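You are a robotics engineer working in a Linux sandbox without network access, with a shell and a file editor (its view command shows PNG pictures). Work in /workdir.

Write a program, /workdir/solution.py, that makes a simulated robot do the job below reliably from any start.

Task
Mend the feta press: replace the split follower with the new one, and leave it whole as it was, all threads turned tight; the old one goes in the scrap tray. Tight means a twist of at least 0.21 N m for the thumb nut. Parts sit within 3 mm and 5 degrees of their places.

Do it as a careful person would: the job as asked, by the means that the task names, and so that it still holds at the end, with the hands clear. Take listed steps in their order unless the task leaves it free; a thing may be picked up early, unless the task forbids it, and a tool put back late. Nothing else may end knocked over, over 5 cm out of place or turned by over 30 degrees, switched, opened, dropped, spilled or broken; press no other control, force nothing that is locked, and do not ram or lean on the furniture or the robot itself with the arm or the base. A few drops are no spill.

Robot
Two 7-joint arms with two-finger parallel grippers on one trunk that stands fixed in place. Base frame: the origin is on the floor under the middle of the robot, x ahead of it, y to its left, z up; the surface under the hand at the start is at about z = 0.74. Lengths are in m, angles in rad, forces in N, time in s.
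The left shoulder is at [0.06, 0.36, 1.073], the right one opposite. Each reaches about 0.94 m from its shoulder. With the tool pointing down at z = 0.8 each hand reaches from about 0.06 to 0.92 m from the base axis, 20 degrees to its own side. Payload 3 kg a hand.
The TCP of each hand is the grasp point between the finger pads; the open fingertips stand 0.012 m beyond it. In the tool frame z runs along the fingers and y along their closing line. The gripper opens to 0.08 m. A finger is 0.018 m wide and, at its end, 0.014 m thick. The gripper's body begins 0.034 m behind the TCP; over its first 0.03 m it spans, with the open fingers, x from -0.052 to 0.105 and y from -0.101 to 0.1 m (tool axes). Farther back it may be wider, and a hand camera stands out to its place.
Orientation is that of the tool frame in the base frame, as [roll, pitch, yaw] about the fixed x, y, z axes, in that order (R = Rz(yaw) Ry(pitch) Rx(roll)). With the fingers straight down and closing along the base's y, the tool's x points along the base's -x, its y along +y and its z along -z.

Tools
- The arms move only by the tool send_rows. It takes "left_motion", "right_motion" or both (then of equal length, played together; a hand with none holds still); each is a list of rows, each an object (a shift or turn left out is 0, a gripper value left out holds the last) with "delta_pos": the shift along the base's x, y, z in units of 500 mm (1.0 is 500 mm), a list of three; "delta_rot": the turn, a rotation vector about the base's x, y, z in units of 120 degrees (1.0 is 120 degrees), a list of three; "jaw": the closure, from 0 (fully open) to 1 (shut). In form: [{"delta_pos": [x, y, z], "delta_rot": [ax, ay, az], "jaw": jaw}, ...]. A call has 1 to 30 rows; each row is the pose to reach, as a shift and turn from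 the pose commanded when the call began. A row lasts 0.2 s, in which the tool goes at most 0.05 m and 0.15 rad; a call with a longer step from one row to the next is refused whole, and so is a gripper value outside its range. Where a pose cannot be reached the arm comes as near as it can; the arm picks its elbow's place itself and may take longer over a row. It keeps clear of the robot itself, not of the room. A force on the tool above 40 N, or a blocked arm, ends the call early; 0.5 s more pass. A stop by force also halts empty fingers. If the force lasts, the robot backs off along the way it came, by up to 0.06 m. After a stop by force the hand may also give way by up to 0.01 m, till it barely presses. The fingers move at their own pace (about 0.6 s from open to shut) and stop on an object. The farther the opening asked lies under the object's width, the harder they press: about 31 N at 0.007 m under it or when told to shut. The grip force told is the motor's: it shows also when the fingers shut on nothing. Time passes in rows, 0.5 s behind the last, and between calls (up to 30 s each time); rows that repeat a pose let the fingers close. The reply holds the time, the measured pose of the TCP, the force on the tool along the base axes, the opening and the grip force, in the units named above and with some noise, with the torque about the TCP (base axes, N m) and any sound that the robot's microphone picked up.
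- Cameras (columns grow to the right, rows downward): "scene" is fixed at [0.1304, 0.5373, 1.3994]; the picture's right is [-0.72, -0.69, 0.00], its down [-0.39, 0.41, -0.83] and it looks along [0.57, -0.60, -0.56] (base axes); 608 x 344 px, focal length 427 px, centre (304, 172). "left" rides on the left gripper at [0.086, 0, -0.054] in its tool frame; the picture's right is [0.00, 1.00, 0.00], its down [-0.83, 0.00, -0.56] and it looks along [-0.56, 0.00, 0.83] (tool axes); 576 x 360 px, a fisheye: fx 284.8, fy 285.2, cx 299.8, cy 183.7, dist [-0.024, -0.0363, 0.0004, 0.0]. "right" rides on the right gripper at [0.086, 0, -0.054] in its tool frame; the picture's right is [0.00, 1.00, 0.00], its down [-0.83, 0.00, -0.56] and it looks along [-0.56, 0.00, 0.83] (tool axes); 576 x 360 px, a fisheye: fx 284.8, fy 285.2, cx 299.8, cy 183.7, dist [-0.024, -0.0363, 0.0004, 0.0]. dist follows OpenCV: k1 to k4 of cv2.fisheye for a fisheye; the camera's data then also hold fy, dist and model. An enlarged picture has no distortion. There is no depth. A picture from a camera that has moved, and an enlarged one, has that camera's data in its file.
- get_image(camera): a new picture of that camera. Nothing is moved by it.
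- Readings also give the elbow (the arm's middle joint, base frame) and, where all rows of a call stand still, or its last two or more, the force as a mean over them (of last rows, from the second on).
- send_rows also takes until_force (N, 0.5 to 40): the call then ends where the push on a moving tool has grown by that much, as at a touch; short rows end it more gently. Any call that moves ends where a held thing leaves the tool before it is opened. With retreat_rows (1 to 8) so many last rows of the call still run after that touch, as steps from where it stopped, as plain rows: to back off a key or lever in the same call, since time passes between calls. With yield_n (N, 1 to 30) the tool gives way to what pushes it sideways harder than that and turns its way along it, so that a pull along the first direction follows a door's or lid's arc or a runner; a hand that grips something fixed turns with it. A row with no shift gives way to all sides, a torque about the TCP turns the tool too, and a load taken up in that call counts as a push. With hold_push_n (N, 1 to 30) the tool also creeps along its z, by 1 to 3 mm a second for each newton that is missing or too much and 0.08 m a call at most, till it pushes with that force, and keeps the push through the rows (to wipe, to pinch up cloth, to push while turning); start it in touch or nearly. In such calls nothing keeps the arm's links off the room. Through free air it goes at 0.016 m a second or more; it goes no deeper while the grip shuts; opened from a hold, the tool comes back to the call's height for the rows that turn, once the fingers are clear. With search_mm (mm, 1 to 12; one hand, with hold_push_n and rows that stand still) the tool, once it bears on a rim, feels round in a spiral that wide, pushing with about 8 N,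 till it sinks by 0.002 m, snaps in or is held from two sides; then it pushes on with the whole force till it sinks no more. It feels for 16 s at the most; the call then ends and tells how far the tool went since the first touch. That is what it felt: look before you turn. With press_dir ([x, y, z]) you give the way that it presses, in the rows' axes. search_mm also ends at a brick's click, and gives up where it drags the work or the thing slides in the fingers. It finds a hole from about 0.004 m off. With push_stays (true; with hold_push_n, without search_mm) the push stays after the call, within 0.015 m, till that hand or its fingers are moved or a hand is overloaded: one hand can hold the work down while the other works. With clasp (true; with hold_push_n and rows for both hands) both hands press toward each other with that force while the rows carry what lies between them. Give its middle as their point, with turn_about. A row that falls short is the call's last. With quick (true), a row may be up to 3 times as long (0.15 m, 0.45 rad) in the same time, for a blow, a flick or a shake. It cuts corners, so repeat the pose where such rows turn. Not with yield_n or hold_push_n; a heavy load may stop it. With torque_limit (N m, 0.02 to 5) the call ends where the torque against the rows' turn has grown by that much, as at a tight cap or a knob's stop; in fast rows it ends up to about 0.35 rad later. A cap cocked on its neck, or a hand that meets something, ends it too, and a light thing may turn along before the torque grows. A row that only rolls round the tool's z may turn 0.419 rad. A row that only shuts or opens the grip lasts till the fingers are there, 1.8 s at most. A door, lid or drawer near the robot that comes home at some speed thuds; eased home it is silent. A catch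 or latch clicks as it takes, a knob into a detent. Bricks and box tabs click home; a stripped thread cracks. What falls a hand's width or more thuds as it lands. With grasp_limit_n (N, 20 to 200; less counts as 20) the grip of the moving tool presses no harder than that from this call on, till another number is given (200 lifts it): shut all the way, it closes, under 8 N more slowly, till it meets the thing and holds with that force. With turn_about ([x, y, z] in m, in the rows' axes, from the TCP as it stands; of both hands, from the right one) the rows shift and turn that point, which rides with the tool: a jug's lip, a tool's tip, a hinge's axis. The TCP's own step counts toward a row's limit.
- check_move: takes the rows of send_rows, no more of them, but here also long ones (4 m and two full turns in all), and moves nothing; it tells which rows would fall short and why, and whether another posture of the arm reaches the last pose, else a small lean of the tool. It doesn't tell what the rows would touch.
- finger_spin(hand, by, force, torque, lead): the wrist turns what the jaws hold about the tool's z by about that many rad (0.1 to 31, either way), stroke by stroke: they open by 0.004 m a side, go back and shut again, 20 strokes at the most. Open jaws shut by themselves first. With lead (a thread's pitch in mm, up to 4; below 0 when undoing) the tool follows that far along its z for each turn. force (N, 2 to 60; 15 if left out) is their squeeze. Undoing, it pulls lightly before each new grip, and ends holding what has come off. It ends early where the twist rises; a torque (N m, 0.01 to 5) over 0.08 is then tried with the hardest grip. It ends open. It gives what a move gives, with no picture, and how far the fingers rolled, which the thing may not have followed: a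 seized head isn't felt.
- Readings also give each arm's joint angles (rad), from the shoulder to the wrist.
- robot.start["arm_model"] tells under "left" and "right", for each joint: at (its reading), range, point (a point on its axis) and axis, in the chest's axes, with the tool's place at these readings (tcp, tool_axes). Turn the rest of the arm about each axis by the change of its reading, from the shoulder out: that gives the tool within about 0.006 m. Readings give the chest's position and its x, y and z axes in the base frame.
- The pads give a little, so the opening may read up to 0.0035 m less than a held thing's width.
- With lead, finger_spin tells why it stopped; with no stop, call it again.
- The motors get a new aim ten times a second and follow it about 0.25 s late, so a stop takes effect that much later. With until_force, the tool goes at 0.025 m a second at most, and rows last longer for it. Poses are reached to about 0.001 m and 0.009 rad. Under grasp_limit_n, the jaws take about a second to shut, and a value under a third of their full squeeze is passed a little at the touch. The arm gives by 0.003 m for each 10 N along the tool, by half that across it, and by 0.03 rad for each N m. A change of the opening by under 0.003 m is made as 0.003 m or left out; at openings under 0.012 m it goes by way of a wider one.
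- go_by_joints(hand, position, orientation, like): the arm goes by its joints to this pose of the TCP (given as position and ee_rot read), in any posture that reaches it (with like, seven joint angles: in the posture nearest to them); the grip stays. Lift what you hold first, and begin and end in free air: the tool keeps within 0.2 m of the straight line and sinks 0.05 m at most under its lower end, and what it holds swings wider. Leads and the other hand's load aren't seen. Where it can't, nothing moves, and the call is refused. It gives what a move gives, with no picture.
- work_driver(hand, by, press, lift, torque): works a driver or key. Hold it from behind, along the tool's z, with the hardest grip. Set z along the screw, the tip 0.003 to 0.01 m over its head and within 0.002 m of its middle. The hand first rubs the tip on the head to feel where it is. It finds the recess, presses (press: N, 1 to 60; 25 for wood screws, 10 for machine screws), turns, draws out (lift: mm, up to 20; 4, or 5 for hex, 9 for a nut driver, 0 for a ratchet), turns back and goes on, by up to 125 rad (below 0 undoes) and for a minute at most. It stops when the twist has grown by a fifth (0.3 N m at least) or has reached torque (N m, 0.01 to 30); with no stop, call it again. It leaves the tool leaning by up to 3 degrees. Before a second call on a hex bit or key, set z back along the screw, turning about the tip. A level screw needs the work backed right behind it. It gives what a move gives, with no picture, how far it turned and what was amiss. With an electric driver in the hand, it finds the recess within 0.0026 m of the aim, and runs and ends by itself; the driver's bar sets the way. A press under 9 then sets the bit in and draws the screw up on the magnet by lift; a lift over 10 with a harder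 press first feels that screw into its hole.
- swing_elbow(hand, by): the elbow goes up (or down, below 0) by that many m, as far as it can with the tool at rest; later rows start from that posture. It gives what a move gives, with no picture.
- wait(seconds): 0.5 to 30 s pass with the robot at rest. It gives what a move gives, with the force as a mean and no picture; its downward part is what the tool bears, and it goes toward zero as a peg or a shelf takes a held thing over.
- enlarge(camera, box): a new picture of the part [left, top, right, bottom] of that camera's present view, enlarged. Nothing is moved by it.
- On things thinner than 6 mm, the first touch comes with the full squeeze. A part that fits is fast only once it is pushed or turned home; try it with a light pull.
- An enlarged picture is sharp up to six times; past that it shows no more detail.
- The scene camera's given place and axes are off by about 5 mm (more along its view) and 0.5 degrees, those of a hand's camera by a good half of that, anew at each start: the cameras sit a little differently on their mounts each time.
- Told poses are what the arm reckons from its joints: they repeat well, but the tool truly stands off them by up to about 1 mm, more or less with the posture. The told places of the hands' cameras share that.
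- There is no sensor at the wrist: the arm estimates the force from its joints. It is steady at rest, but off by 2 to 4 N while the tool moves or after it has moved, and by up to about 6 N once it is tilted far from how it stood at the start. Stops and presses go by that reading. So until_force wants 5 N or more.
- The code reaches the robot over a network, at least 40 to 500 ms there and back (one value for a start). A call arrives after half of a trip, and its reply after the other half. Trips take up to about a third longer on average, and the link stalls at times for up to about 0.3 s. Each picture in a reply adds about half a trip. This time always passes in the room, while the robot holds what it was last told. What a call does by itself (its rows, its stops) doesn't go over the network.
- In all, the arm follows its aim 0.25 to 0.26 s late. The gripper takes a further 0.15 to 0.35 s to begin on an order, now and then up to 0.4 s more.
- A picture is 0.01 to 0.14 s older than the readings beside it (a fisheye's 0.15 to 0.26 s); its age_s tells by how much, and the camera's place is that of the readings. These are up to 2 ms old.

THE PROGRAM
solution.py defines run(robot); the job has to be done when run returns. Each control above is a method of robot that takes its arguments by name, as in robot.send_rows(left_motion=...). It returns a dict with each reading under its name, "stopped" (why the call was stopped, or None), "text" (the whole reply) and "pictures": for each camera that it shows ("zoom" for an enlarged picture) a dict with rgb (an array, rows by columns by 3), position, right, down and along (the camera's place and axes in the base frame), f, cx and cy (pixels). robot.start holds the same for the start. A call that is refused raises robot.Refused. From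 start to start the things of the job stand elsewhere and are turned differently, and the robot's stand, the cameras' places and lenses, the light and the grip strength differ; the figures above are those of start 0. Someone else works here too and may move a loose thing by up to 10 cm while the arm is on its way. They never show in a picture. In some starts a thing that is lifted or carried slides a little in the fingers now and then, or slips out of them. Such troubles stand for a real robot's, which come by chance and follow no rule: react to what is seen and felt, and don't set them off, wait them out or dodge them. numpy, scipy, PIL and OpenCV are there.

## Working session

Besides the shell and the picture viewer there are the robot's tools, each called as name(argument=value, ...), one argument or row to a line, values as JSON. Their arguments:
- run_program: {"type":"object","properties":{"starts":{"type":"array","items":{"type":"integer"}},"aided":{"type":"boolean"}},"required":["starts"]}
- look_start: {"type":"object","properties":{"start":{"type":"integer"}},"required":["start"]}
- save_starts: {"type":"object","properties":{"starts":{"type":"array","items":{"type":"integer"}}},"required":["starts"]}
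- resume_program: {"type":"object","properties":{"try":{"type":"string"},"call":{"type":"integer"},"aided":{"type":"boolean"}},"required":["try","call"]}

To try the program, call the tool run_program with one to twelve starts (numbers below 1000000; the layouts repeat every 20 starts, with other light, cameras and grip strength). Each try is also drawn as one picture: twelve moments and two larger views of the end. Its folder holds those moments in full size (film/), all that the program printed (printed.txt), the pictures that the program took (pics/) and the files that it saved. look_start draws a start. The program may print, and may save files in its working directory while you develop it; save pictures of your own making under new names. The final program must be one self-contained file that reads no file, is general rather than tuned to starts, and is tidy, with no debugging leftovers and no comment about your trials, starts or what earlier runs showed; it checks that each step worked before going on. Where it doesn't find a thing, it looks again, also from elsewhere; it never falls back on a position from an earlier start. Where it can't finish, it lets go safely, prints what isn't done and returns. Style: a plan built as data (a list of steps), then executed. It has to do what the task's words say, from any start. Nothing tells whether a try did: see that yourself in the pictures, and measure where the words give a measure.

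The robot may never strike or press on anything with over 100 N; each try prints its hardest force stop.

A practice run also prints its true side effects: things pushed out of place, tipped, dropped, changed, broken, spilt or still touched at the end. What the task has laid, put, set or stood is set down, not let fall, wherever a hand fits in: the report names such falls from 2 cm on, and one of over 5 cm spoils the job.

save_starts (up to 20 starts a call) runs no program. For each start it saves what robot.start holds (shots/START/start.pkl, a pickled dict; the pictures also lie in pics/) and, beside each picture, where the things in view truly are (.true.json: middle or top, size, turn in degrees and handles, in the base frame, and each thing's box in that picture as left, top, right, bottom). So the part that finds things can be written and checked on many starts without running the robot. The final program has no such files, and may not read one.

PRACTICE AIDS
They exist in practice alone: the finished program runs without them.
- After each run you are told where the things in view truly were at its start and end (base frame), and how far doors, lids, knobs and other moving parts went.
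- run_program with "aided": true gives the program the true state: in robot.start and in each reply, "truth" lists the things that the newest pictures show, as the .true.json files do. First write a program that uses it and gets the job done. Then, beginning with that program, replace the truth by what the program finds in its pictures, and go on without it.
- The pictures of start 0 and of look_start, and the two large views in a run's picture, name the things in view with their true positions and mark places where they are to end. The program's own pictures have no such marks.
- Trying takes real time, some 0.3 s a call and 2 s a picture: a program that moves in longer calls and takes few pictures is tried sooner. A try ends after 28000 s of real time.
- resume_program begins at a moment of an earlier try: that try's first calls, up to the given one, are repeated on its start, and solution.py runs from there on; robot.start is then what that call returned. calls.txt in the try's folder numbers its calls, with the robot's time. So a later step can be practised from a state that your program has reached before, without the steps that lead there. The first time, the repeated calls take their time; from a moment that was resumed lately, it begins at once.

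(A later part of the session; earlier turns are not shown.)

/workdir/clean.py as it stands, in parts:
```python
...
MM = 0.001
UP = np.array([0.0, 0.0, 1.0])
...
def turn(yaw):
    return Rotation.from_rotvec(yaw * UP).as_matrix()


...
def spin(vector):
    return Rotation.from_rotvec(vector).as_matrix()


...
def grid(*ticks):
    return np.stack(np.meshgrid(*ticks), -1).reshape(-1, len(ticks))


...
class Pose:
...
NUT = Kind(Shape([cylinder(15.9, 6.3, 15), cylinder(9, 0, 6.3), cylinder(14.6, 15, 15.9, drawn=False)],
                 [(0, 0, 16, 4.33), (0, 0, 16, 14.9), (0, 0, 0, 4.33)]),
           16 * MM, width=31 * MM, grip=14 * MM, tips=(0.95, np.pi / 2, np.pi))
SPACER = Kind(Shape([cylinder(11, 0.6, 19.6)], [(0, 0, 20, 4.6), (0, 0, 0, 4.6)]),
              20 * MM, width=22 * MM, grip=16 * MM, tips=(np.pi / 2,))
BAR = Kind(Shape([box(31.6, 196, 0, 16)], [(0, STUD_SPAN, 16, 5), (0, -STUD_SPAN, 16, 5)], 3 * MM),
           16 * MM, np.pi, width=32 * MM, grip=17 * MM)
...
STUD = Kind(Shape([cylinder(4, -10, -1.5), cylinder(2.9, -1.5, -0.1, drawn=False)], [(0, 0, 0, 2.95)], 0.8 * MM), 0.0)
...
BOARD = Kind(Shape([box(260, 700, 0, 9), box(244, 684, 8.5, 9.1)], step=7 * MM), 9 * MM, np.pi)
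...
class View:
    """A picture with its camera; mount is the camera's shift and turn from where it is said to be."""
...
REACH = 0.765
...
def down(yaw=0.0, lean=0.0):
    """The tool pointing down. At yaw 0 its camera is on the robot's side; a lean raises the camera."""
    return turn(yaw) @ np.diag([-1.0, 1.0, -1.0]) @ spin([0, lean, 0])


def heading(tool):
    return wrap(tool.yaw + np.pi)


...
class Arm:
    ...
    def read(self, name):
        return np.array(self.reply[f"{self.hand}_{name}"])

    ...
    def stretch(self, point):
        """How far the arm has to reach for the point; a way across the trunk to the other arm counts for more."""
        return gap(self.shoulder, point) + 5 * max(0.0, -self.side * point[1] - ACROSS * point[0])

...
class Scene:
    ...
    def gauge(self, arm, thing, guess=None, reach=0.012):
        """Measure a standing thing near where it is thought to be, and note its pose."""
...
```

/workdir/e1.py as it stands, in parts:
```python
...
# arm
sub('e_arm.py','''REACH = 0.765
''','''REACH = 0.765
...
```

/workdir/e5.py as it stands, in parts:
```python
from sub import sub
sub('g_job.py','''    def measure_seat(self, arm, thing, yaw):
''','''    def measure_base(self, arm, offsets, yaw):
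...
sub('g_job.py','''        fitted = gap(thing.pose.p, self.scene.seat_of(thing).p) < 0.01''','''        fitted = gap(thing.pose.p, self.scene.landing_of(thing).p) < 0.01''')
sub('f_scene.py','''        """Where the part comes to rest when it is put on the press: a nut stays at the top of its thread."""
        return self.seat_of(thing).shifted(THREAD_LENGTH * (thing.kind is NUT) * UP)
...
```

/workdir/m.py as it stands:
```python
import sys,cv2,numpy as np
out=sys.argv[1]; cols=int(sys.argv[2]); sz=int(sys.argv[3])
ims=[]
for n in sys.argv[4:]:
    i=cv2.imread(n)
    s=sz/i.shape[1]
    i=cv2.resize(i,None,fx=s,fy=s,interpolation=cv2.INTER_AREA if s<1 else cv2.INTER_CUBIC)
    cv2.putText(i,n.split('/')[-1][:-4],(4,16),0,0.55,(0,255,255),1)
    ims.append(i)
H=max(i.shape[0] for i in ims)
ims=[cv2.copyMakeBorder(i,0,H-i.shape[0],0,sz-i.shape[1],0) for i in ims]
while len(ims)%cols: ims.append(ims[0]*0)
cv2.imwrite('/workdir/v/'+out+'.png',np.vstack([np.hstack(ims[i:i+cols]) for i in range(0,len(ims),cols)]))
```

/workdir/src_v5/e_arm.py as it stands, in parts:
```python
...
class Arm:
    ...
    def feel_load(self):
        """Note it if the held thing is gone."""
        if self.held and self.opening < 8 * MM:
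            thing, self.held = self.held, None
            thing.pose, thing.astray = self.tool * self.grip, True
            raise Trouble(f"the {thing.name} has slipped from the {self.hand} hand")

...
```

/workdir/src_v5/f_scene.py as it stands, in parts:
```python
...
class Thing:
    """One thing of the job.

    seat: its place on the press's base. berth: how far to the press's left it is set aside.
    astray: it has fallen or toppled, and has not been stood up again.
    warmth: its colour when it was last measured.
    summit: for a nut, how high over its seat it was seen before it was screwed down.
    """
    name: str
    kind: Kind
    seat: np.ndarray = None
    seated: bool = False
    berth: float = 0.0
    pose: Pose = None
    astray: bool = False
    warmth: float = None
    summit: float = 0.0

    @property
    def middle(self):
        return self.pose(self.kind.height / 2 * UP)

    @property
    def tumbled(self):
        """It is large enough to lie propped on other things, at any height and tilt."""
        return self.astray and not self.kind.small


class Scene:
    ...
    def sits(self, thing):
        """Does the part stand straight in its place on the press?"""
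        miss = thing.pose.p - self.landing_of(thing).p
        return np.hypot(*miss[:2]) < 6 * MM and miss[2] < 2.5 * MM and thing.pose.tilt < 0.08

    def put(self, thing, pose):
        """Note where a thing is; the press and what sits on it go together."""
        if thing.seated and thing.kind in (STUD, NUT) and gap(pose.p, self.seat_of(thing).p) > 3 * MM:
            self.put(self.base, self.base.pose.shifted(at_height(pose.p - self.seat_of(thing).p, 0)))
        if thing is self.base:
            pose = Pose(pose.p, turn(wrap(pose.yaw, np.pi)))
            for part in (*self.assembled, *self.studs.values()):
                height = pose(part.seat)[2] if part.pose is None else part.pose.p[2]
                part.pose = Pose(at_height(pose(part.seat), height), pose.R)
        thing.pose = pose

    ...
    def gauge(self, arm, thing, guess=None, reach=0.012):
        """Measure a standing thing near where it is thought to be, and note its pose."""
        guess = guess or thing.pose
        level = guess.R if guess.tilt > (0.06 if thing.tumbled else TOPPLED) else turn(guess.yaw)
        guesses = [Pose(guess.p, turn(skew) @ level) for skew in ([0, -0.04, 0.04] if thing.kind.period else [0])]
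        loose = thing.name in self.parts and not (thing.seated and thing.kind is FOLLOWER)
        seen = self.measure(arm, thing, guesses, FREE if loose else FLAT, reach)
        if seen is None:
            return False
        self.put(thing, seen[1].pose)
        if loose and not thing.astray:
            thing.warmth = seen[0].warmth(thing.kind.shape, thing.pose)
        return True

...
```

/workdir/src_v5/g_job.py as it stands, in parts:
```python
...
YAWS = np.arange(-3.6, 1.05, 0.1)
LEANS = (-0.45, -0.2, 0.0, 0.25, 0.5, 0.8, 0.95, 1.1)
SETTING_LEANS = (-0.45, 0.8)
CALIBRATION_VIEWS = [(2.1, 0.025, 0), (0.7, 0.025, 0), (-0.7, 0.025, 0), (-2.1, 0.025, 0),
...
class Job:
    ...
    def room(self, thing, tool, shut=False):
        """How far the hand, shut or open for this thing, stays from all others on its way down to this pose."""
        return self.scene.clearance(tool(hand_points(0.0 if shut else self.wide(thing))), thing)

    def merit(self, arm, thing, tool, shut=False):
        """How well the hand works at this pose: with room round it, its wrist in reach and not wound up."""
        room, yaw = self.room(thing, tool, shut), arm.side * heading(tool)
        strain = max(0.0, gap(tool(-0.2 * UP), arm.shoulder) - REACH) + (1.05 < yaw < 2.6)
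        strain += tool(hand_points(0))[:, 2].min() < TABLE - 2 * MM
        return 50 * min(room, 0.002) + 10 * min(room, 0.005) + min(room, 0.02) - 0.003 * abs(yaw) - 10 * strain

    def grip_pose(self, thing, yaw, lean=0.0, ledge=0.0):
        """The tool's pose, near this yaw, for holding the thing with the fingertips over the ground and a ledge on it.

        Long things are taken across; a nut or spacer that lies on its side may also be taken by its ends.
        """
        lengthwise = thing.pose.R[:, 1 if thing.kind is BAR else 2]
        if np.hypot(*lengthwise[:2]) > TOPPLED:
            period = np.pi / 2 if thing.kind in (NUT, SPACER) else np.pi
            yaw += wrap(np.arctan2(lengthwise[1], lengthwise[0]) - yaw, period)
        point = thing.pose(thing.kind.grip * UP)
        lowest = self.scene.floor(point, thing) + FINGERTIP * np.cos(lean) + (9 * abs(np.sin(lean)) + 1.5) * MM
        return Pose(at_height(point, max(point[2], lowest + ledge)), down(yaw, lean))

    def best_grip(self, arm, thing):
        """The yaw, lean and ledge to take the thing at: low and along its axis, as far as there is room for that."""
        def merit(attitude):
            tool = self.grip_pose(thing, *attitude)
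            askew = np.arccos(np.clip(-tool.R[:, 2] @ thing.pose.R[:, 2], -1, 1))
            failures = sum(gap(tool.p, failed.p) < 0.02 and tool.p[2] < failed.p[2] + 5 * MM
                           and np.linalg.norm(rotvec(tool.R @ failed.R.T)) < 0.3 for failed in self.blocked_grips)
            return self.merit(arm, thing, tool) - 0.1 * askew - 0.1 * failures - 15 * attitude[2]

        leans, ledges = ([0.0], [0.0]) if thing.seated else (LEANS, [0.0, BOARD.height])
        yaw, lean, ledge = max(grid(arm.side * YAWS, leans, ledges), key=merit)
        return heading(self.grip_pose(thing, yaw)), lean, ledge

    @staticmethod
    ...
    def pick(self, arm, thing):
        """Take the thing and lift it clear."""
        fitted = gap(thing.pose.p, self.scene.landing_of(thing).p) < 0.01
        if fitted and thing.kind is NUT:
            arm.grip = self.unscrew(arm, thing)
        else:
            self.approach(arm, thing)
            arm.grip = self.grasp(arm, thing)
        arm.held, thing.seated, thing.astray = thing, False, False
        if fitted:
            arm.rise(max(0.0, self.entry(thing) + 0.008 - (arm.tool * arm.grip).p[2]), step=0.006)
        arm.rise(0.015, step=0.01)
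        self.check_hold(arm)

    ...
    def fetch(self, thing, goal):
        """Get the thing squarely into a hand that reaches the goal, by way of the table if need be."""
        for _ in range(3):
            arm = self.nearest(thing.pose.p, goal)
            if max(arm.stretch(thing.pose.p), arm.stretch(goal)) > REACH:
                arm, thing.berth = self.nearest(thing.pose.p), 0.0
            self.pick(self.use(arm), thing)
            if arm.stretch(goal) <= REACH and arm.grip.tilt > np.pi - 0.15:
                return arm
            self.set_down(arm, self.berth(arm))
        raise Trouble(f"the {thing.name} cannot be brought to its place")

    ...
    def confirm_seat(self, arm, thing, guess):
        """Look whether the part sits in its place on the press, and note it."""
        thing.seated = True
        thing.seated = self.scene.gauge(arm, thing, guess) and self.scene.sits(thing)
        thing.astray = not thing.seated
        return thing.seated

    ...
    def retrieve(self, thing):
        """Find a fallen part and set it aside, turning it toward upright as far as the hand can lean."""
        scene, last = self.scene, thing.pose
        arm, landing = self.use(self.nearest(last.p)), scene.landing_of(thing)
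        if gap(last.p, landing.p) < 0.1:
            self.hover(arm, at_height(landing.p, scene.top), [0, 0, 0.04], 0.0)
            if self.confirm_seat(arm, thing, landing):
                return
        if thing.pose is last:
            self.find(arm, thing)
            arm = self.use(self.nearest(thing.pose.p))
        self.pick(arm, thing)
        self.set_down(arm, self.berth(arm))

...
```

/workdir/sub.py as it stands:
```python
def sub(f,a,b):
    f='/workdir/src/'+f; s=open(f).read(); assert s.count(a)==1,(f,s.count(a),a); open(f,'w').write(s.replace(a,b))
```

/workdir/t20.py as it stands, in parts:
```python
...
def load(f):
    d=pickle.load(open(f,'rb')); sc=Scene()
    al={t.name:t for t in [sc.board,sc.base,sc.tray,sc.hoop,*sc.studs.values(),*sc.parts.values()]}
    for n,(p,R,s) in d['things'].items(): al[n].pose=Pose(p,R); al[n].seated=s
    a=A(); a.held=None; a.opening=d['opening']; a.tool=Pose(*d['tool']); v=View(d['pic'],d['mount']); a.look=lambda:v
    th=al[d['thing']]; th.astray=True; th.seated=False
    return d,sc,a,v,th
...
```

```bash
cd /workdir && cat > p30.py <<'EOF'
from sub import sub
sub('g_job.py','''SETTING_LEANS =''','''BAR_HOLDS = MM * np.array([0, -15, 15, -30, 30, -45, 45, -60, 60, -80, 80])
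SETTING_LEANS =''')
sub('g_job.py','''    def grip_pose(self, thing, yaw, lean=0.0, ledge=0.0):
        """The tool's pose, near this yaw, for holding the thing with the fingertips over the ground and a ledge on it.

        Long things are taken across; a nut or spacer that lies on its side may also be taken by its ends.
        """''','''    def grip_pose(self, thing, yaw, lean=0.0, ledge=0.0, along=0.0):
        """The tool's pose, near this yaw, for holding the thing with the fingertips over the ground and a ledge on it.

        Long things are taken across, the bar so far along from its middle; a nut or spacer that lies on its side
        may also be taken by its ends.
        """''')
sub('g_job.py','''        point = thing.pose(thing.kind.grip * UP)
        lowest''','''        point = thing.pose([0, along, thing.kind.grip])
        lowest''')
sub('g_job.py','''        """The yaw, lean and ledge to take the thing at: low and along its axis, as far as there is room for that."""''',
'''        """The attitude to take the thing at: low, midway and along its axis, as far as there is room for that."""''')
sub('g_job.py','''            return self.merit(arm, thing, tool) - 0.1 * askew - 0.1 * failures - 15 * attitude[2]

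        leans, ledges = ([0.0], [0.0]) if thing.seated else (LEANS, [0.0, BOARD.height])
        yaw, lean, ledge = max(grid(arm.side * YAWS, leans, ledges), key=merit)
        return heading(self.grip_pose(thing, yaw)), lean, ledge
''','''            return self.merit(arm, thing, tool) - 0.1 * askew - 0.1 * failures - 15 * attitude[2] - abs(attitude[3])

        yaws = np.unique([round(heading(self.grip_pose(thing, arm.side * yaw)), 4) for yaw in YAWS])
        leans, ledges = ([0.0], [0.0]) if thing.seated else (LEANS, [0.0, BOARD.height])
        return max(grid(yaws, leans, ledges, BAR_HOLDS if thing.kind is BAR and thing.astray else [0.0]), key=merit)
''')
sub('f_scene.py','''thing.kind in (STUD, NUT) and gap''','''thing.kind in (STUD, NUT, SPACER) and gap''')
sub('f_scene.py','''        guesses = [Pose(guess.p, turn(skew) @ level) for skew in ([0, -0.04, 0.04] if thing.kind.period else [0])]
''','''        sways = [0.04 * UP] * (thing.kind.period > 0) + [np.array([0.07, 0, 0])] * (thing.kind is BAR)
        guesses = [Pose(guess.p, level @ spin(sway)) for sway in (0 * UP, *sways, *(-sway for sway in sways))]
''')
EOF
PYTHONPATH=. python3 p30.py && sh build.sh && cat > t23.py <<'EOF'
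import pickle,glob,sys,time,json,numpy as np
from clean import *
from t20 import load
import fake
EOF
sed -n 1,60p fake.py
```

```text
1603 solution.py
"kinematic stand-in to catch logic errors"
import sys,pickle,numpy as np,time
import clean as S
from clean import *
st=pickle.load(open('shots/0/start.pkl','rb'))
_sd=Job.set_down; View.warmth=lambda *a:0.0
def trial(bx,by,px,py,yaw,slip=None,hoopoff=0.0):
    base=Pose(np.array([px,py,.749]),turn(yaw))
    W={'board':Pose(np.array([bx,by,.74])),'press':base,'scrap tray':Pose(np.array([bx+.04,by+.26,.749]))}
    sc=Scene(); sc.board.pose=W['board']; sc.base.pose=base; sc.tray.pose=W['scrap tray']
    for t in [sc.hoop,*sc.studs.values(),*sc.parts.values()]: W[t.name]=base*Pose(t.seat)
    W['new follower']=Pose(np.array([bx,by-.2,.749]))
    slip=list(slip or [])
    class R:
        Refused=type('R',(Exception,),{}); start=st; t=0; calls=0; pics=0
        tool={h:Pose(np.array(st[h+'_position']),Rotation.from_euler('xyz',st[h+'_ee_rot']).as_matrix()) for h in SIDES}
        j7={'left':.27,'right':.3}; w={'left':.08,'right':.08}; held={'left':None,'right':None}; tz=0; fz=0
        def rep(s,stop=None):
            o={'stopped':stop,'time':s.t}
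            for h in SIDES: o.update({h+'_position':s.tool[h].p.copy(),h+'_ee_rot':Rotation.from_matrix(s.tool[h].R).as_euler('xyz'),h+'_grip_width':s.w[h],h+'_joint angles':[0]*6+[s.j7[h]],h+'_wrist_torque':[0,0,s.tz],h+'_force':[0,0,s.fz]})
            return o
        def wait(s,seconds): s.t+=seconds; return s.rep()
        def send_rows(s,until_force=None,torque_limit=None,grasp_limit_n=None,**kw):
            (k,rows),=kw.items(); h=k[:-7]; T0=s.tool[h]; assert 1<=len(rows)<=30,len(rows); s.t+=.8; s.calls+=1
            for r in rows:
                s.t+=.2
                if 'jaw' in r:
                    n=s.held[h]
                    if n and W[n].tilt>.1:
                        t=sc.parts[n]; a=W[n].R[:,2]; tip=0 if W[n].tilt<.74 else np.pi/2 if W[n].tilt<1.97 else np.pi
                        print('  let go at tilt %.0f -> %.0f'%(np.degrees(W[n].tilt),np.degrees(tip)))
                        W[n]=t.kind.resting(at_height(W[n].p,sc.floor(W[n].p,t)),turn(np.arctan2(a[1],a[0]))@spin([0,tip,0]))
                    s.t+=.5; s.w[h]=.08*(1-r['jaw']); s.held[h]=None; s.tz=0
                    if r['jaw']==1:
                        for n,t in sc.parts.items():
                            if np.linalg.norm(W[n](t.kind.grip*UP)-s.tool[h].p)<(.004 if W[n].tilt<.1 and s.tool[h].tilt>3 else .016): s.held[h]=n; s.g=s.tool[h].inverse()*W[n]; s.w[h]=t.kind.height if abs(s.g.R[1,2])>.7 else t.kind.width
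                T=Pose(T0.p+np.array(r.get('delta_pos',[0,0,0]))*.5,spin(np.array(r.get('delta_rot',[0,0,0]))*np.radians(120))@T0.R)
                d=rotvec(T.R@s.tool[h].R.T); dp=T.p-s.tool[h].p
                assert np.linalg.norm(dp)<=.05 and np.linalg.norm(d)<=(.419 if np.hypot(*dp[:2])<1e-4 else .15),(dp,d)
                assert gap(T.p,[.06,.36*SIDES[h]])<.79,(h,T.p)
                assert T(hand_points(s.w[h]))[:,2].min()>.7365,('table',T(hand_points(s.w[h]))[:,2].min())
                n=s.held[h]
                if n:
                    P=T*s.g; t=sc.parts[n]; seat=(base*Pose(t.seat)).p; s.fz=0
                    if t.kind is NUT and gap(P.p,seat)<.003 and abs(d[2])>.02 and P.p[2]<seat[2]+.012:
                        z=W[n].p[2]+d[2]*PITCH/2/np.pi; W[n]=Pose(at_height(seat,np.clip(z,seat[2],seat[2]+.007))); s.g=T.inverse()*W[n]
                        if z<seat[2]:
                            s.tz=.5; s.w[h]+=.0005
                            if torque_limit: return s.rep('torque')
                    elif t.kind is NUT and gap(P.p,seat)<.003 and W[n].p[2]<seat[2]+.00699: s.fz=-10*(P.p[2]>W[n].p[2]+.002)
                    else:
                        fl=seat[2]+.007*(t.kind is NUT) if gap(P.p,seat)<.003 else sc.floor(P.p,t) if P.p[2]<.8 else 0
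                        low=P.p[2]-t.kind.shape.depth(P.R)
                        if low<fl-.0015 and dp[2]<0: s.tool[h]=T.shifted((fl-low)*UP); W[n]=s.tool[h]*s.g; return s.rep('force')
                        W[n]=P
                        if t.kind is FOLLOWER and P.p[2]<.8 and .0011<gap(P.p,W['hoop'].p)<.01:
                            e=at_height(P.p-W['hoop'].p,0); W['hoop']=W['hoop'].shifted(e*(1-.0011/np.linalg.norm(e))); print('hoop dragged',np.round((W['hoop'].p-base.p)*1000,1),end='')
                        if slip and slip[0][0]==n and P.p[2]>.93 and np.hypot(*dp[:2])>.01:
                            _,off,a,tip=slip.pop(0); p=base([*off,0]); W[n]=t.kind.resting(at_height(p,sc.floor(p,t)),turn(a)@spin([0,tip,0])); s.held[h]=None; s.w[h]=0; s.tool[h]=T; return s.rep('left')
                s.j7[h]+=d[2]*SIDES[h]; assert -3.6<s.j7[h]<2.05,s.j7
```

```bash
cd /workdir && cat > p31.py <<'EOF'
from sub import sub
sub('g_job.py','''BAR_HOLDS if thing.kind is BAR and thing.astray else [0.0]), key=merit)''','''holds), key=merit)''')
sub('g_job.py','''        return max(grid(yaws''','''        holds = BAR_HOLDS if thing.kind is BAR and not thing.seated else [0.0]
        return max(grid(yaws''')
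sub('g_job.py','''            if arm.stretch(goal) <= REACH and arm.grip.tilt > np.pi - 0.15:''','''            if arm.stretch(goal) <= REACH and arm.grip.tilt > np.pi - 0.15 and abs(arm.grip.p[0]) < 0.012:''')
EOF
PYTHONPATH=. python3 p31.py && sh build.sh && cat > t23.py <<'EOF'
import pickle,glob,sys,time,json,numpy as np
from clean import *
from t20 import load
class R: start=pickle.load(open('shots/0/start.pkl','rb'))
for f,h in [('runs/017_start113/107_l_seek_crossbar.pkl','left'),('runs/017_start119/087_r_seek_crossbar.pkl','right'),('runs/017_start119/120_r_seek_crossbar.pkl','right')]:
    d,sc,a,v,th=load(f); j=Job(R); j.scene=sc; arm=j.arms[h]
    print(f,np.round(th.pose.p,3),np.degrees(th.pose.tilt),np.round(sc.base.pose.p,3))
    for k in range(4):
        t0=time.time(); at=j.best_grip(arm,th); tool=j.grip_pose(th,*at); print('  ',np.round(at,3),'room %.1f'%(1000*j.room(th,tool)),'%.1fs'%(time.time()-t0)); j.blocked_grips.append(tool)
# tilted bar
D='runs/017_start110/'
d,sc,a,v,th=load(sorted(glob.glob(D+'0*seek*spacer*.pkl')+glob.glob(D+'0*spacer*.pkl'))[-1])
import re
from PIL import Image
L=open(D+'log.txt').read().split('\n')
bar=sc.parts['crossbar']; bar.seated=True
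for n in ('left spacer','right spacer','left nut','right nut'): sc.parts[n].seated=False; sc.parts[n].pose=Pose(np.array([.4,.3,.74]))
for call,tp,yaw in [(405,[594.7,-74.7,877.2],1.68),(412,[594.6,-74.9,877.2],1.68),(428,[594.3,-75.1,877.9],1.68),(451,[594.6,-75.2,878.0],1.68),(706,[595.8,-75.4,912.6],1.66),(710,[595.3,-74.2,963.2],0)]:
    fs=[f for f in glob.glob(D+'pics/*_zoom.json') if 0<=int(f.split('/')[-1].split('_')[0])-call<=2]
    pic=json.load(open(fs[0])); pic['rgb']=np.array(Image.open(fs[0][:-4]+'png').convert('RGB'))
    a.tool=Pose(np.array(tp)/1000,down(yaw)); a.opening=.052; a.camera=Pose(np.array([.086,0,-.054]))
    v=View(pic,np.array([-0.7, 1.7, 8.5, 0.9, 0.2, -0.5])/1000); a.look_closely=lambda *x:v
    bar.pose=Pose(np.array([.5946,-.074,.8599]),turn(np.radians(6)))
    print(call,sc.gauge(a,bar),np.round(bar.pose.p*1000,1),'%.1f'%np.degrees(bar.pose.tilt))
EOF
python3 t23.py
```

```text
1604 solution.py
runs/017_start113/107_l_seek_crossbar.pkl [0.45  0.133 0.744] 21.265457176355323 [0.575 0.134 0.749]
   [-1.552 -0.2    0.009  0.08 ] room 15.0 0.4s
   [-1.552  0.25   0.009 -0.08 ] room 15.0 0.4s
   [-1.552  0.8    0.009 -0.06 ] room 5.9 0.4s
   [-1.552 -0.45   0.009  0.045] room 0.8 0.4s
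runs/017_start119/087_r_seek_crossbar.pkl [ 0.621 -0.075  0.827] 0.1483121924313523 [ 0.663 -0.077  0.749]
   [ 1.442  0.     0.    -0.03 ] room 5.2 0.3s
   [ 1.442 -0.2    0.     0.045] room 4.3 0.3s
   [ 1.442  0.     0.    -0.03 ] room 5.2 0.3s
   [ 1.442 -0.2    0.     0.045] room 4.3 0.3s
runs/017_start119/120_r_seek_crossbar.pkl [ 0.624 -0.074  0.827] 0.06944529715734701 [ 0.663 -0.077  0.749]
   [ 1.444  0.     0.    -0.03 ] room 4.0 0.3s
   [1.444 0.    0.    0.03 ] room 2.1 0.3s
   [ 1.444  0.     0.    -0.03 ] room 4.0 0.3s
   [1.444 0.    0.    0.03 ] room 2.1 0.3sTraceback (most recent call last):
  File "/workdir/t23.py", line 12, in <module>
    d,sc,a,v,th=load(sorted(glob.glob(D+'0*seek*spacer*.pkl')+glob.glob(D+'0*spacer*.pkl'))[-1])
                     ~~~~~~~~~~~~~~~~~~~~~~~~~~~~~~~~~~~~~~~~~~~~~~~~~~~~~~~~~~~~~~~~~~~~~~^^^^
IndexError: list index out of range
```

```bash
cd /workdir && ls runs/017_start110/*.pkl | head -30 | tr '\n' ' '; sed -i "s#sorted(glob.glob(D+'0\*seek\*spacer\*.pkl')+glob.glob(D+'0\*spacer\*.pkl'))\[-1\]#[f for f in sorted(glob.glob(D+'*.pkl')) if int(f.split('/')[-1][:3])>128][0]#" t23.py && sed -i "s#^for n in ('left spacer'#sc.parts['split follower'].pose=sc.hoop.pose\nfor n in ('left spacer'#" t23.py && python3 t23.py | tail -6
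```

```text
runs/017_start110/001_l_seek_board.pkl runs/017_start110/003_l_seek_press.pkl runs/017_start110/005_l_seek_scrap_tray.pkl runs/017_start110/006_l_scrap_tray.pkl runs/017_start110/007_r_seek_new_follower.pkl runs/017_start110/060_r_right_nut.pkl runs/017_start110/061_r_seek_right_nut.pkl runs/017_start110/067_r_seek_right_nut.pkl runs/017_start110/074_r_seek_right_nut.pkl runs/017_start110/079_r_right_nut.pkl runs/017_start110/081_r_seek_right_nut.pkl runs/017_start110/100_l_left_spacer.pkl runs/017_start110/101_l_left_spacer.pkl runs/017_start110/102_l_left_spacer.pkl runs/017_start110/103_l_left_spacer.pkl runs/017_start110/134_r_split_follower.pkl runs/017_start110/155_r_hoop.pkl runs/017_start110/172_r_new_follower.pkl runs/017_start110/176_r_seek_crossbar.pkl runs/017_start110/187_r_seek_crossbar.pkl runs/017_start110/236_l_seek_left_nut.pkl    [ 1.444  0.     0.    -0.03 ] room 4.0 0.3s
   [1.444 0.    0.    0.03 ] room 2.1 0.3s
   [ 1.444  0.     0.    -0.03 ] room 4.0 0.3s
   [1.444 0.    0.    0.03 ] room 2.1 0.3s
405 True [593.2 -62.3 860.6] 4.7
412 False [594.6 -74.  859.9] 0.0Traceback (most recent call last):
  File "/workdir/t23.py", line 21, in <module>
    pic=json.load(open(fs[0])); pic['rgb']=np.array(Image.open(fs[0][:-4]+'png').convert('RGB'))
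                       ~~^^^
IndexError: list index out of range
```

```bash
cd /workdir && python3 - <<'EOF'
s=open('t23.py').read()
s=s.replace("    fs=[f for f in glob.glob(D+'pics/*_zoom.json') if 0<=int(f.split('/')[-1].split('_')[0])-call<=2]\n","    cp=Pose(np.array(tp)/1000,down(yaw))([.086,0,-.054]); fs=sorted(glob.glob(D+'pics/*_zoom.json'),key=lambda f:np.linalg.norm(json.load(open(f))['position']-cp)); print(fs[0][-14:],np.round((json.load(open(fs[0]))['position']-cp)*1000,1),end=' ')\n")
open('t23.py','w').write(s)
EOF
python3 t23.py | tail -6; python3 m.py a 2 480 runs/017_start110/105_r_crossbar.jpg runs/017_start110/106_r_crossbar.jpg runs/017_start110/201_r_crossbar.jpg runs/017_start110/202_r_crossbar.jpg
```

```text
/464_zoom.json [-0.8 -1.3  0.4] 405 True [594.8 -73.9 859.7] 4.8
/464_zoom.json [-0.7 -1.1  0.4] 412 True [594.8 -74.  859.7] 4.8
/511_zoom.json [-0.7 -0.7 -0.2] 428 True [594.6 -74.  859.5] 4.7
/464_zoom.json [-0.7 -0.8 -0.4] 451 True [594.8 -74.  859.5] 4.7
/767_zoom.json [-0.1 -0.7  0.8] 706 True [596.  -75.4 859.6] 4.7
/771_zoom.json [-0.6 -0.4  0.3] 710 True [596.4 -77.2 858.9] 3.0
```

View /workdir/v/a.png

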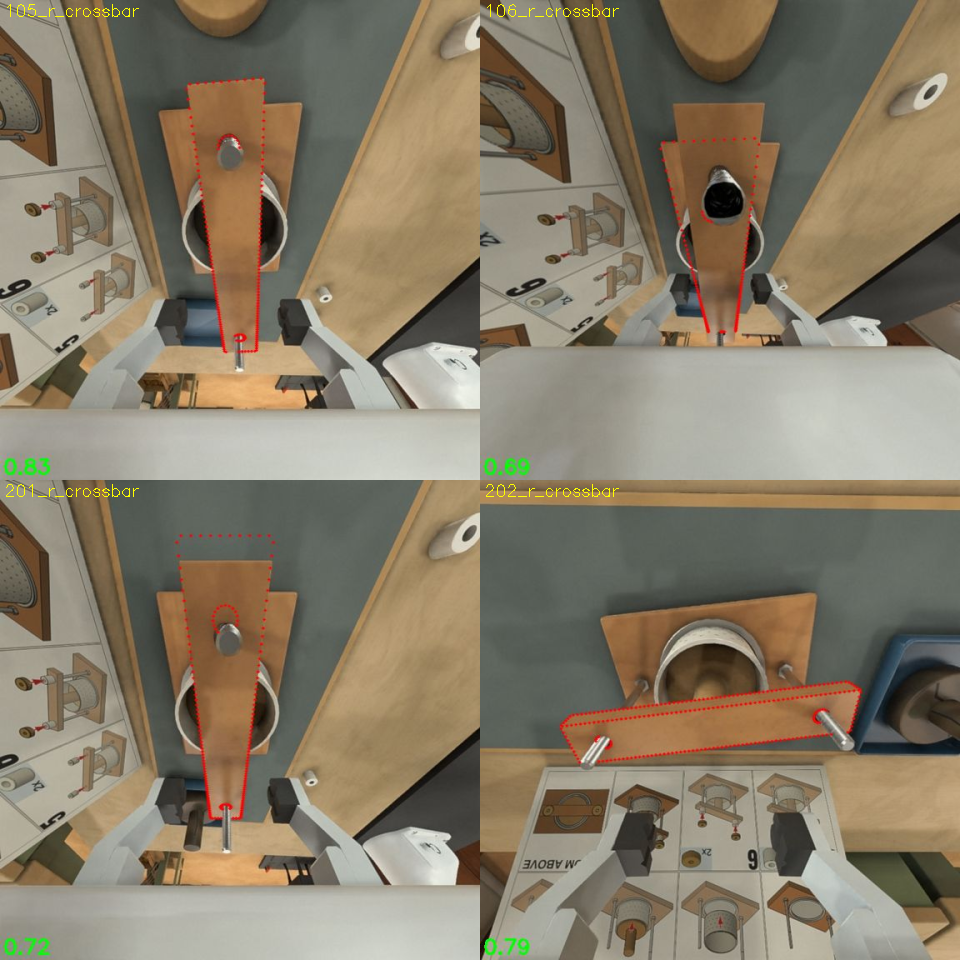

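```bash
cd /workdir && cat > p32.py <<'EOF'
from sub import sub
sub('f_scene.py','thing.pose.tilt < 0.08','thing.pose.tilt < 0.12')
sub('f_scene.py','''    astray: it has fallen or toppled, and has not been stood up again.
''','''    astray: it may lie anywhere and any way up. fell: it has slipped from the hand and not been taken up again.
''')
sub('f_scene.py','''    astray: bool = False
''','''    astray: bool = False
    fell: bool = False
''')
sub('e_arm.py','''            thing.pose, thing.astray = self.tool * self.grip, True
''','''            thing.pose, thing.astray, thing.fell = self.tool * self.grip, True, True
''')
sub('g_job.py','''        arm.held, thing.seated, thing.astray = thing, False, False
''','''        arm.held = thing
        thing.seated = thing.astray = thing.fell = False
''')
sub('g_job.py','''            if self.confirm_seat(arm, thing, landing):
                return
''','''            if self.confirm_seat(arm, thing, landing) and not thing.fell:
                return
''')
sub('g_job.py','''        """Find a fallen part and set it aside, turning it toward upright as far as the hand can lean."""''',
'''        """Find a part that is astray and set it aside, turning it toward upright as far as the hand can lean.

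        It is left alone only if it proves to sit in its place and was set down there.
        """''')
EOF
PYTHONPATH=. python3 p32.py && sh build.sh && sed -n 60,120p fake.py && time python3 fake.py 2>&1 | tail -40
```

```text
1609 solution.py
                s.j7[h]+=d[2]*SIDES[h]; assert -3.6<s.j7[h]<2.05,s.j7
                s.tool[h]=T
            return s.rep()
    rob=R()
    def measure(s,arm,thing,guesses,*a,**k):
        rob.t+=.5; rob.pics+=1; s.screens(arm,thing)
        cam=arm.tool*arm.camera
        return (View({**arm.lens,'position':cam.p,**dict(zip(('right','down','along'),cam.R.T))},arm.mount),Fit(W[thing.name],.9,.9)) if min(np.linalg.norm(W[thing.name].p-g.p) for g in guesses)<.02 else None
    W['hoop']=W['hoop'].shifted(np.array([hoopoff,0,0]))
    def seek(s,arm,thing,*a,**k): s.put(thing,W[thing.name]); return True
    Scene.measure=measure; Scene.seek=seek
    _rel=Job.release
    def sd2(s,arm,place):
        print(arm.hand[0],arm.held.name[:9],np.round(place.p[:2],2).tolist(),'y%.1f l%.1f>y%.1f'%(arm.yaw,np.pi-arm.aim.tilt,s.best_yaw(arm,place)),end='; '); _sd(s,arm,place)
    Job.set_down=sd2; t0=time.time()
    run(rob); print('t',round(rob.t),'calls',rob.calls,'pics',rob.pics,'cpu %.0f'%(time.time()-t0),[float(np.round(np.linalg.norm(W[n].p-(base*Pose(t.seat)).p)*1000,1)) for n,t in sc.parts.items()])
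if __name__=='__main__':
    trial(.648,-.005,.638,-.045,-.17,None,.0009); trial(.571,.09,.6,.16,.2,[('left nut',(-.1,.15),1,np.pi),('right spacer',(-.15,-.1),.3,np.pi/2)])
    trial(.584,-.148,.575,-.124,.3,[('left nut',(-.05,.075),1,0),('right nut',(-.085,0),0,0),('crossbar',(-.2,0),1,0),('new follower',(-.15,-.2),2,np.pi/2)])
    trial(.677,-.02,.69,.03,-.4,[('left nut',(0.0,.13),1,np.pi),('right nut',(.09,-.06),2,np.pi/2)]); trial(.59,.069,.55,.136,-.4)
l left nut [0.46, 0.2] y-0.1 l0.0>y0.0; r right nut [0.46, -0.28] y0.1 l0.0>y-0.0; r right spa [0.47, -0.2] y0.0 l0.0>y-0.0; l left spac [0.47, 0.12] y0.0 l0.0>y0.0; r crossbar [0.46, -0.04] y1.4 l0.0>y1.6; l split fol [0.69, 0.26] y0.0 l0.0>y0.0; The press has its new follower and is tight again; the split one is in the scrap tray.
t 1042 calls 478 pics 144 cpu 7 [304.6, 0.9, 0.0, 0.0, 0.0, 0.0, 0.0]
l left nut [0.39, 0.4] y-0.1 l0.0>y0.0; Trouble: the left nut has slipped from the left hand
l left nut [0.39, 0.4] y3.1 l0.9>y0.0;   let go at tilt 100 -> 90
Trouble: the left nut is not yet seen to stand upright
l left nut [0.39, 0.4] y0.0 l0.5>y0.0;   let go at tilt 36 -> 0
Trouble: the left nut is not yet seen to stand upright
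l left nut [0.39, 0.4] y0.0 l0.0>y0.0; l right nut [0.39, -0.08] y0.0 l0.0>y0.0; l right spa [0.39, 0.0] y0.0 l0.0>y0.0; Trouble: the right spacer has slipped from the left hand
l right spa [0.39, 0.0] y0.3 l0.5>y0.0;   let go at tilt 36 -> 0
Trouble: the right spacer is not yet seen to stand upright
l right spa [0.39, 0.0] y0.0 l0.0>y0.0; l left spac [0.39, 0.32] y0.0 l0.0>y0.0; l crossbar [0.39, 0.16] y-1.4 l0.0>y-1.6; l split fol [0.61, 0.35] y0.0 l0.0>y0.3; The press has its new follower and is tight again; the split one is in the scrap tray.
t 1193 calls 544 pics 169 cpu 10 [191.0, 0.0, 0.0, 0.0, 0.0, 0.0, 0.0]
r left nut [0.4, 0.12] y0.1 l0.0>y-0.0; Trouble: the left nut has slipped from the right hand
r left nut [0.4, 0.12] y-3.0 l1.0>y2.4;   let go at tilt 9 -> 0
r right nut [0.4, -0.36] y2.3 l0.0>y-0.0; Trouble: the right nut has slipped from the right hand
r right nut [0.4, -0.36] y0.3 l0.4>y-0.0; r right spa [0.4, -0.28] y0.0 l0.0>y-0.0; r left spac [0.4, 0.04] y0.0 l0.0>y-0.0; r crossbar [0.4, -0.12] y1.9 l0.0>y1.6; Trouble: the crossbar has slipped from the right hand
r crossbar [0.4, -0.12] y-0.6 l0.0>y1.6; l split fol [0.62, 0.11] y0.0 l0.0>y0.0; Trouble: the new follower has slipped from the right hand
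r new follo [0.35, -0.44] y2.0 l1.1>y-0.0; The press has its new follower and is tight again; the split one is in the scrap tray.
t 1203 calls 541 pics 168 cpu 12 [241.6, 0.0, 0.0, 0.0, 0.0, 0.0, 0.0]
l left nut [0.49, 0.27] y-0.1 l0.0>y0.0; Trouble: the left nut has slipped from the left hand
l left nut [0.49, 0.27] y-2.1 l0.4>y-2.1;   let go at tilt 108 -> 90
Trouble: the left nut is not yet seen to stand upright
l left nut [0.49, 0.27] y1.0 l0.5>y0.0;   let go at tilt 36 -> 0
Trouble: the left nut is not yet seen to stand upright
l left nut [0.49, 0.27] y0.0 l0.0>y0.0; r right nut [0.49, -0.21] y0.1 l0.0>y-0.0; Trouble: the right nut has slipped from the right hand
r right nut [0.49, -0.21] y2.0 l0.0>y-0.0;   let go at tilt 64 -> 90
Trouble: the right nut is not yet seen to stand upright
r right nut [0.49, -0.21] y-0.0 l0.5>y-0.0;   let go at tilt 36 -> 0
Trouble: the right nut is not yet seen to stand upright
r right nut [0.49, -0.21] y0.0 l0.0>y-0.0; r right spa [0.5, -0.13] y0.0 l0.0>y-0.0; l left spac [0.5, 0.19] y0.0 l0.0>y0.0; l crossbar [0.49, 0.03] y-2.0 l0.0>y-1.6; l split fol [0.72, 0.24] y0.0 l0.0>y0.0; The press has its new follower and is tight again; the split one is in the scrap tray.
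t 1391 calls 606 pics 178 cpu 18 [212.3, 0.0, 0.0, 0.0, 0.0, 0.0, 0.0]
l left nut [0.4, 0.38] y-0.1 l0.0>y0.0; l right nut [0.4, -0.1] y-0.1 l0.0>y0.0; l right spa [0.41, -0.02] y0.0 l0.0>y0.0; l left spac [0.41, 0.3] y0.0 l0.0>y0.0; l crossbar [0.38, 0.14] y-2.0 l0.0>y-1.6; l split fol [0.63, 0.33] y0.0 l0.0>y0.0; The press has its new follower and is tight again; the split one is in the scrap tray.
t 1015 calls 471 pics 144 cpu 7 [209.5, 0.0, 0.0, 0.0, 0.0, 0.0, 0.0]
real	0m54.140s
user	0m54.283s
sys	0m0.044s
```

```bash
cd /workdir && ls && ls src && wc -l src/* && cp -r src src_v6 && cat build.sh && cat chaos.py
```

```text
aided1.py
aided2.py
build.sh
chaos.py
chaos_fixed.py
clean.py
dev.py
e1.py
e2.py
e3.py
e4.py
e5.py
exp1.py
f1.py
fake.py
head1.py
lib.py
m.py
mont.py
mounts.pkl
o1.txt
o2.txt
off.py
p30.py
p31.py
p32.py
pics
pl.sh
runs
shots
solution.py
src
src_v1
src_v2
src_v3
src_v4
src_v5
start0
sub.py
t1.py
t10.py
t11.py
t12.py
t13.py
t14.py
t15.py
t16.py
t17.py
t18.py
t19.py
t2.py
t20.py
t21.py
t22.py
t23.py
t3.py
t4.py
t5.py
t6.py
t7.py
t8.py
t8b.py
t9.py
tab.py
v
vis.py
a_head.py
b_shapes.py
c_models.py
d_vision.py
e_arm.py
f_scene.py
g_job.py
h_plan.py
   77 src/a_head.py
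  129 src/b_shapes.py
   51 src/c_models.py
  142 src/d_vision.py
  216 src/e_arm.py
  230 src/f_scene.py
  602 src/g_job.py
   57 src/h_plan.py
 1504 total
cd /workdir; cat src/[a-h]_*.py > clean.py; if [ "$1" = clean ]; then cp clean.py solution.py; else cat clean.py dev.py > solution.py; fi; python3 -c "import solution" && python3 -m pyflakes clean.py 2>/dev/null; wc -l solution.py


# ================= staged random drops (aided runs only), to practise the recovery
_RNG=[None]; _DUE=[None]; _SEEN=set(); _STEP=[None]
_OFF={'nut':(.5,.005,.09),'spacer':(.35,.032,.12),'crossbar':(.45,.048,.13),'follower':(.45,.055,.22)}
_ON={'nut':(.12,.05,.36),'spacer':(.12,.05,.36),'crossbar':(.3,.05,.36),'follower':(.35,.05,.36)}
_pk0=Job.pick
def _pick(s,arm,thing):
    key=(_STEP[0],thing.name); _DUE[0]=None
    if _RNG[0] is not None and key not in _SEEN and _STEP[0] and thing.name in _STEP[0]:
        _SEEN.add(key)
        odds,lo,hi=(_OFF if thing.seated else _ON)[thing.name.split()[-1]]
        if _RNG[0].random()<odds: _DUE[0]=_RNG[0].uniform(lo,hi)
    _pk0(s,arm,thing)
Job.pick=_pick
_send1=Arm.send
def _s2(s,steps,opening=None,**kw):
    if s.held and _DUE[0] is not None and steps:
        last=np.zeros(3)
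        for i,(p,_) in enumerate(steps):
            d=np.linalg.norm(p-last)
            if d>=_DUE[0]:
                k=_DUE[0]/d; _DUE[0]=None; thing=s.held
                if kw.get('until_force'): break
                _send1(s,steps[:i]+[(last+k*(p-last),steps[i][1])],opening,**kw)
                _log('DROP',thing.name,_r(s.tool.p)); print('DROP',thing.name,_r(s.tool.p,d=0))
                s.held=None; _send1(s,[],s.opening+0.008); s.pause(); s.held=thing
                _send1(s,[],0.0)
                return _send1(s,[(q-(last+k*(p-last)),r-steps[i][1]) for q,r in steps[i:]])
            _DUE[0]-=d; last=p
    return _send1(s,steps,opening,**kw)
Arm.send=_s2
_co=carry_out
def carry_out(robot,job,action,arguments):
    _STEP[0]=(action.__name__,*arguments); return _co(robot,job,action,arguments)
_run=run
_fi=Job.find; _LOST=[0]
def _find(s,arm,thing):
    if _LOST[0]>1: raise Trouble('given up')
    try: return _fi(s,arm,thing)
    except Trouble as e:
        _LOST[0]+='not found' in str(e); raise
Job.find=_find
def run(robot):
    if robot.start.get('truth'):
        _RNG[0]=np.random.default_rng(int(robot.start['pictures']['scene']['rgb'].sum()))
        if _RNG[0].random()<.15: _RNG[0]=None
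    _run(robot)
```

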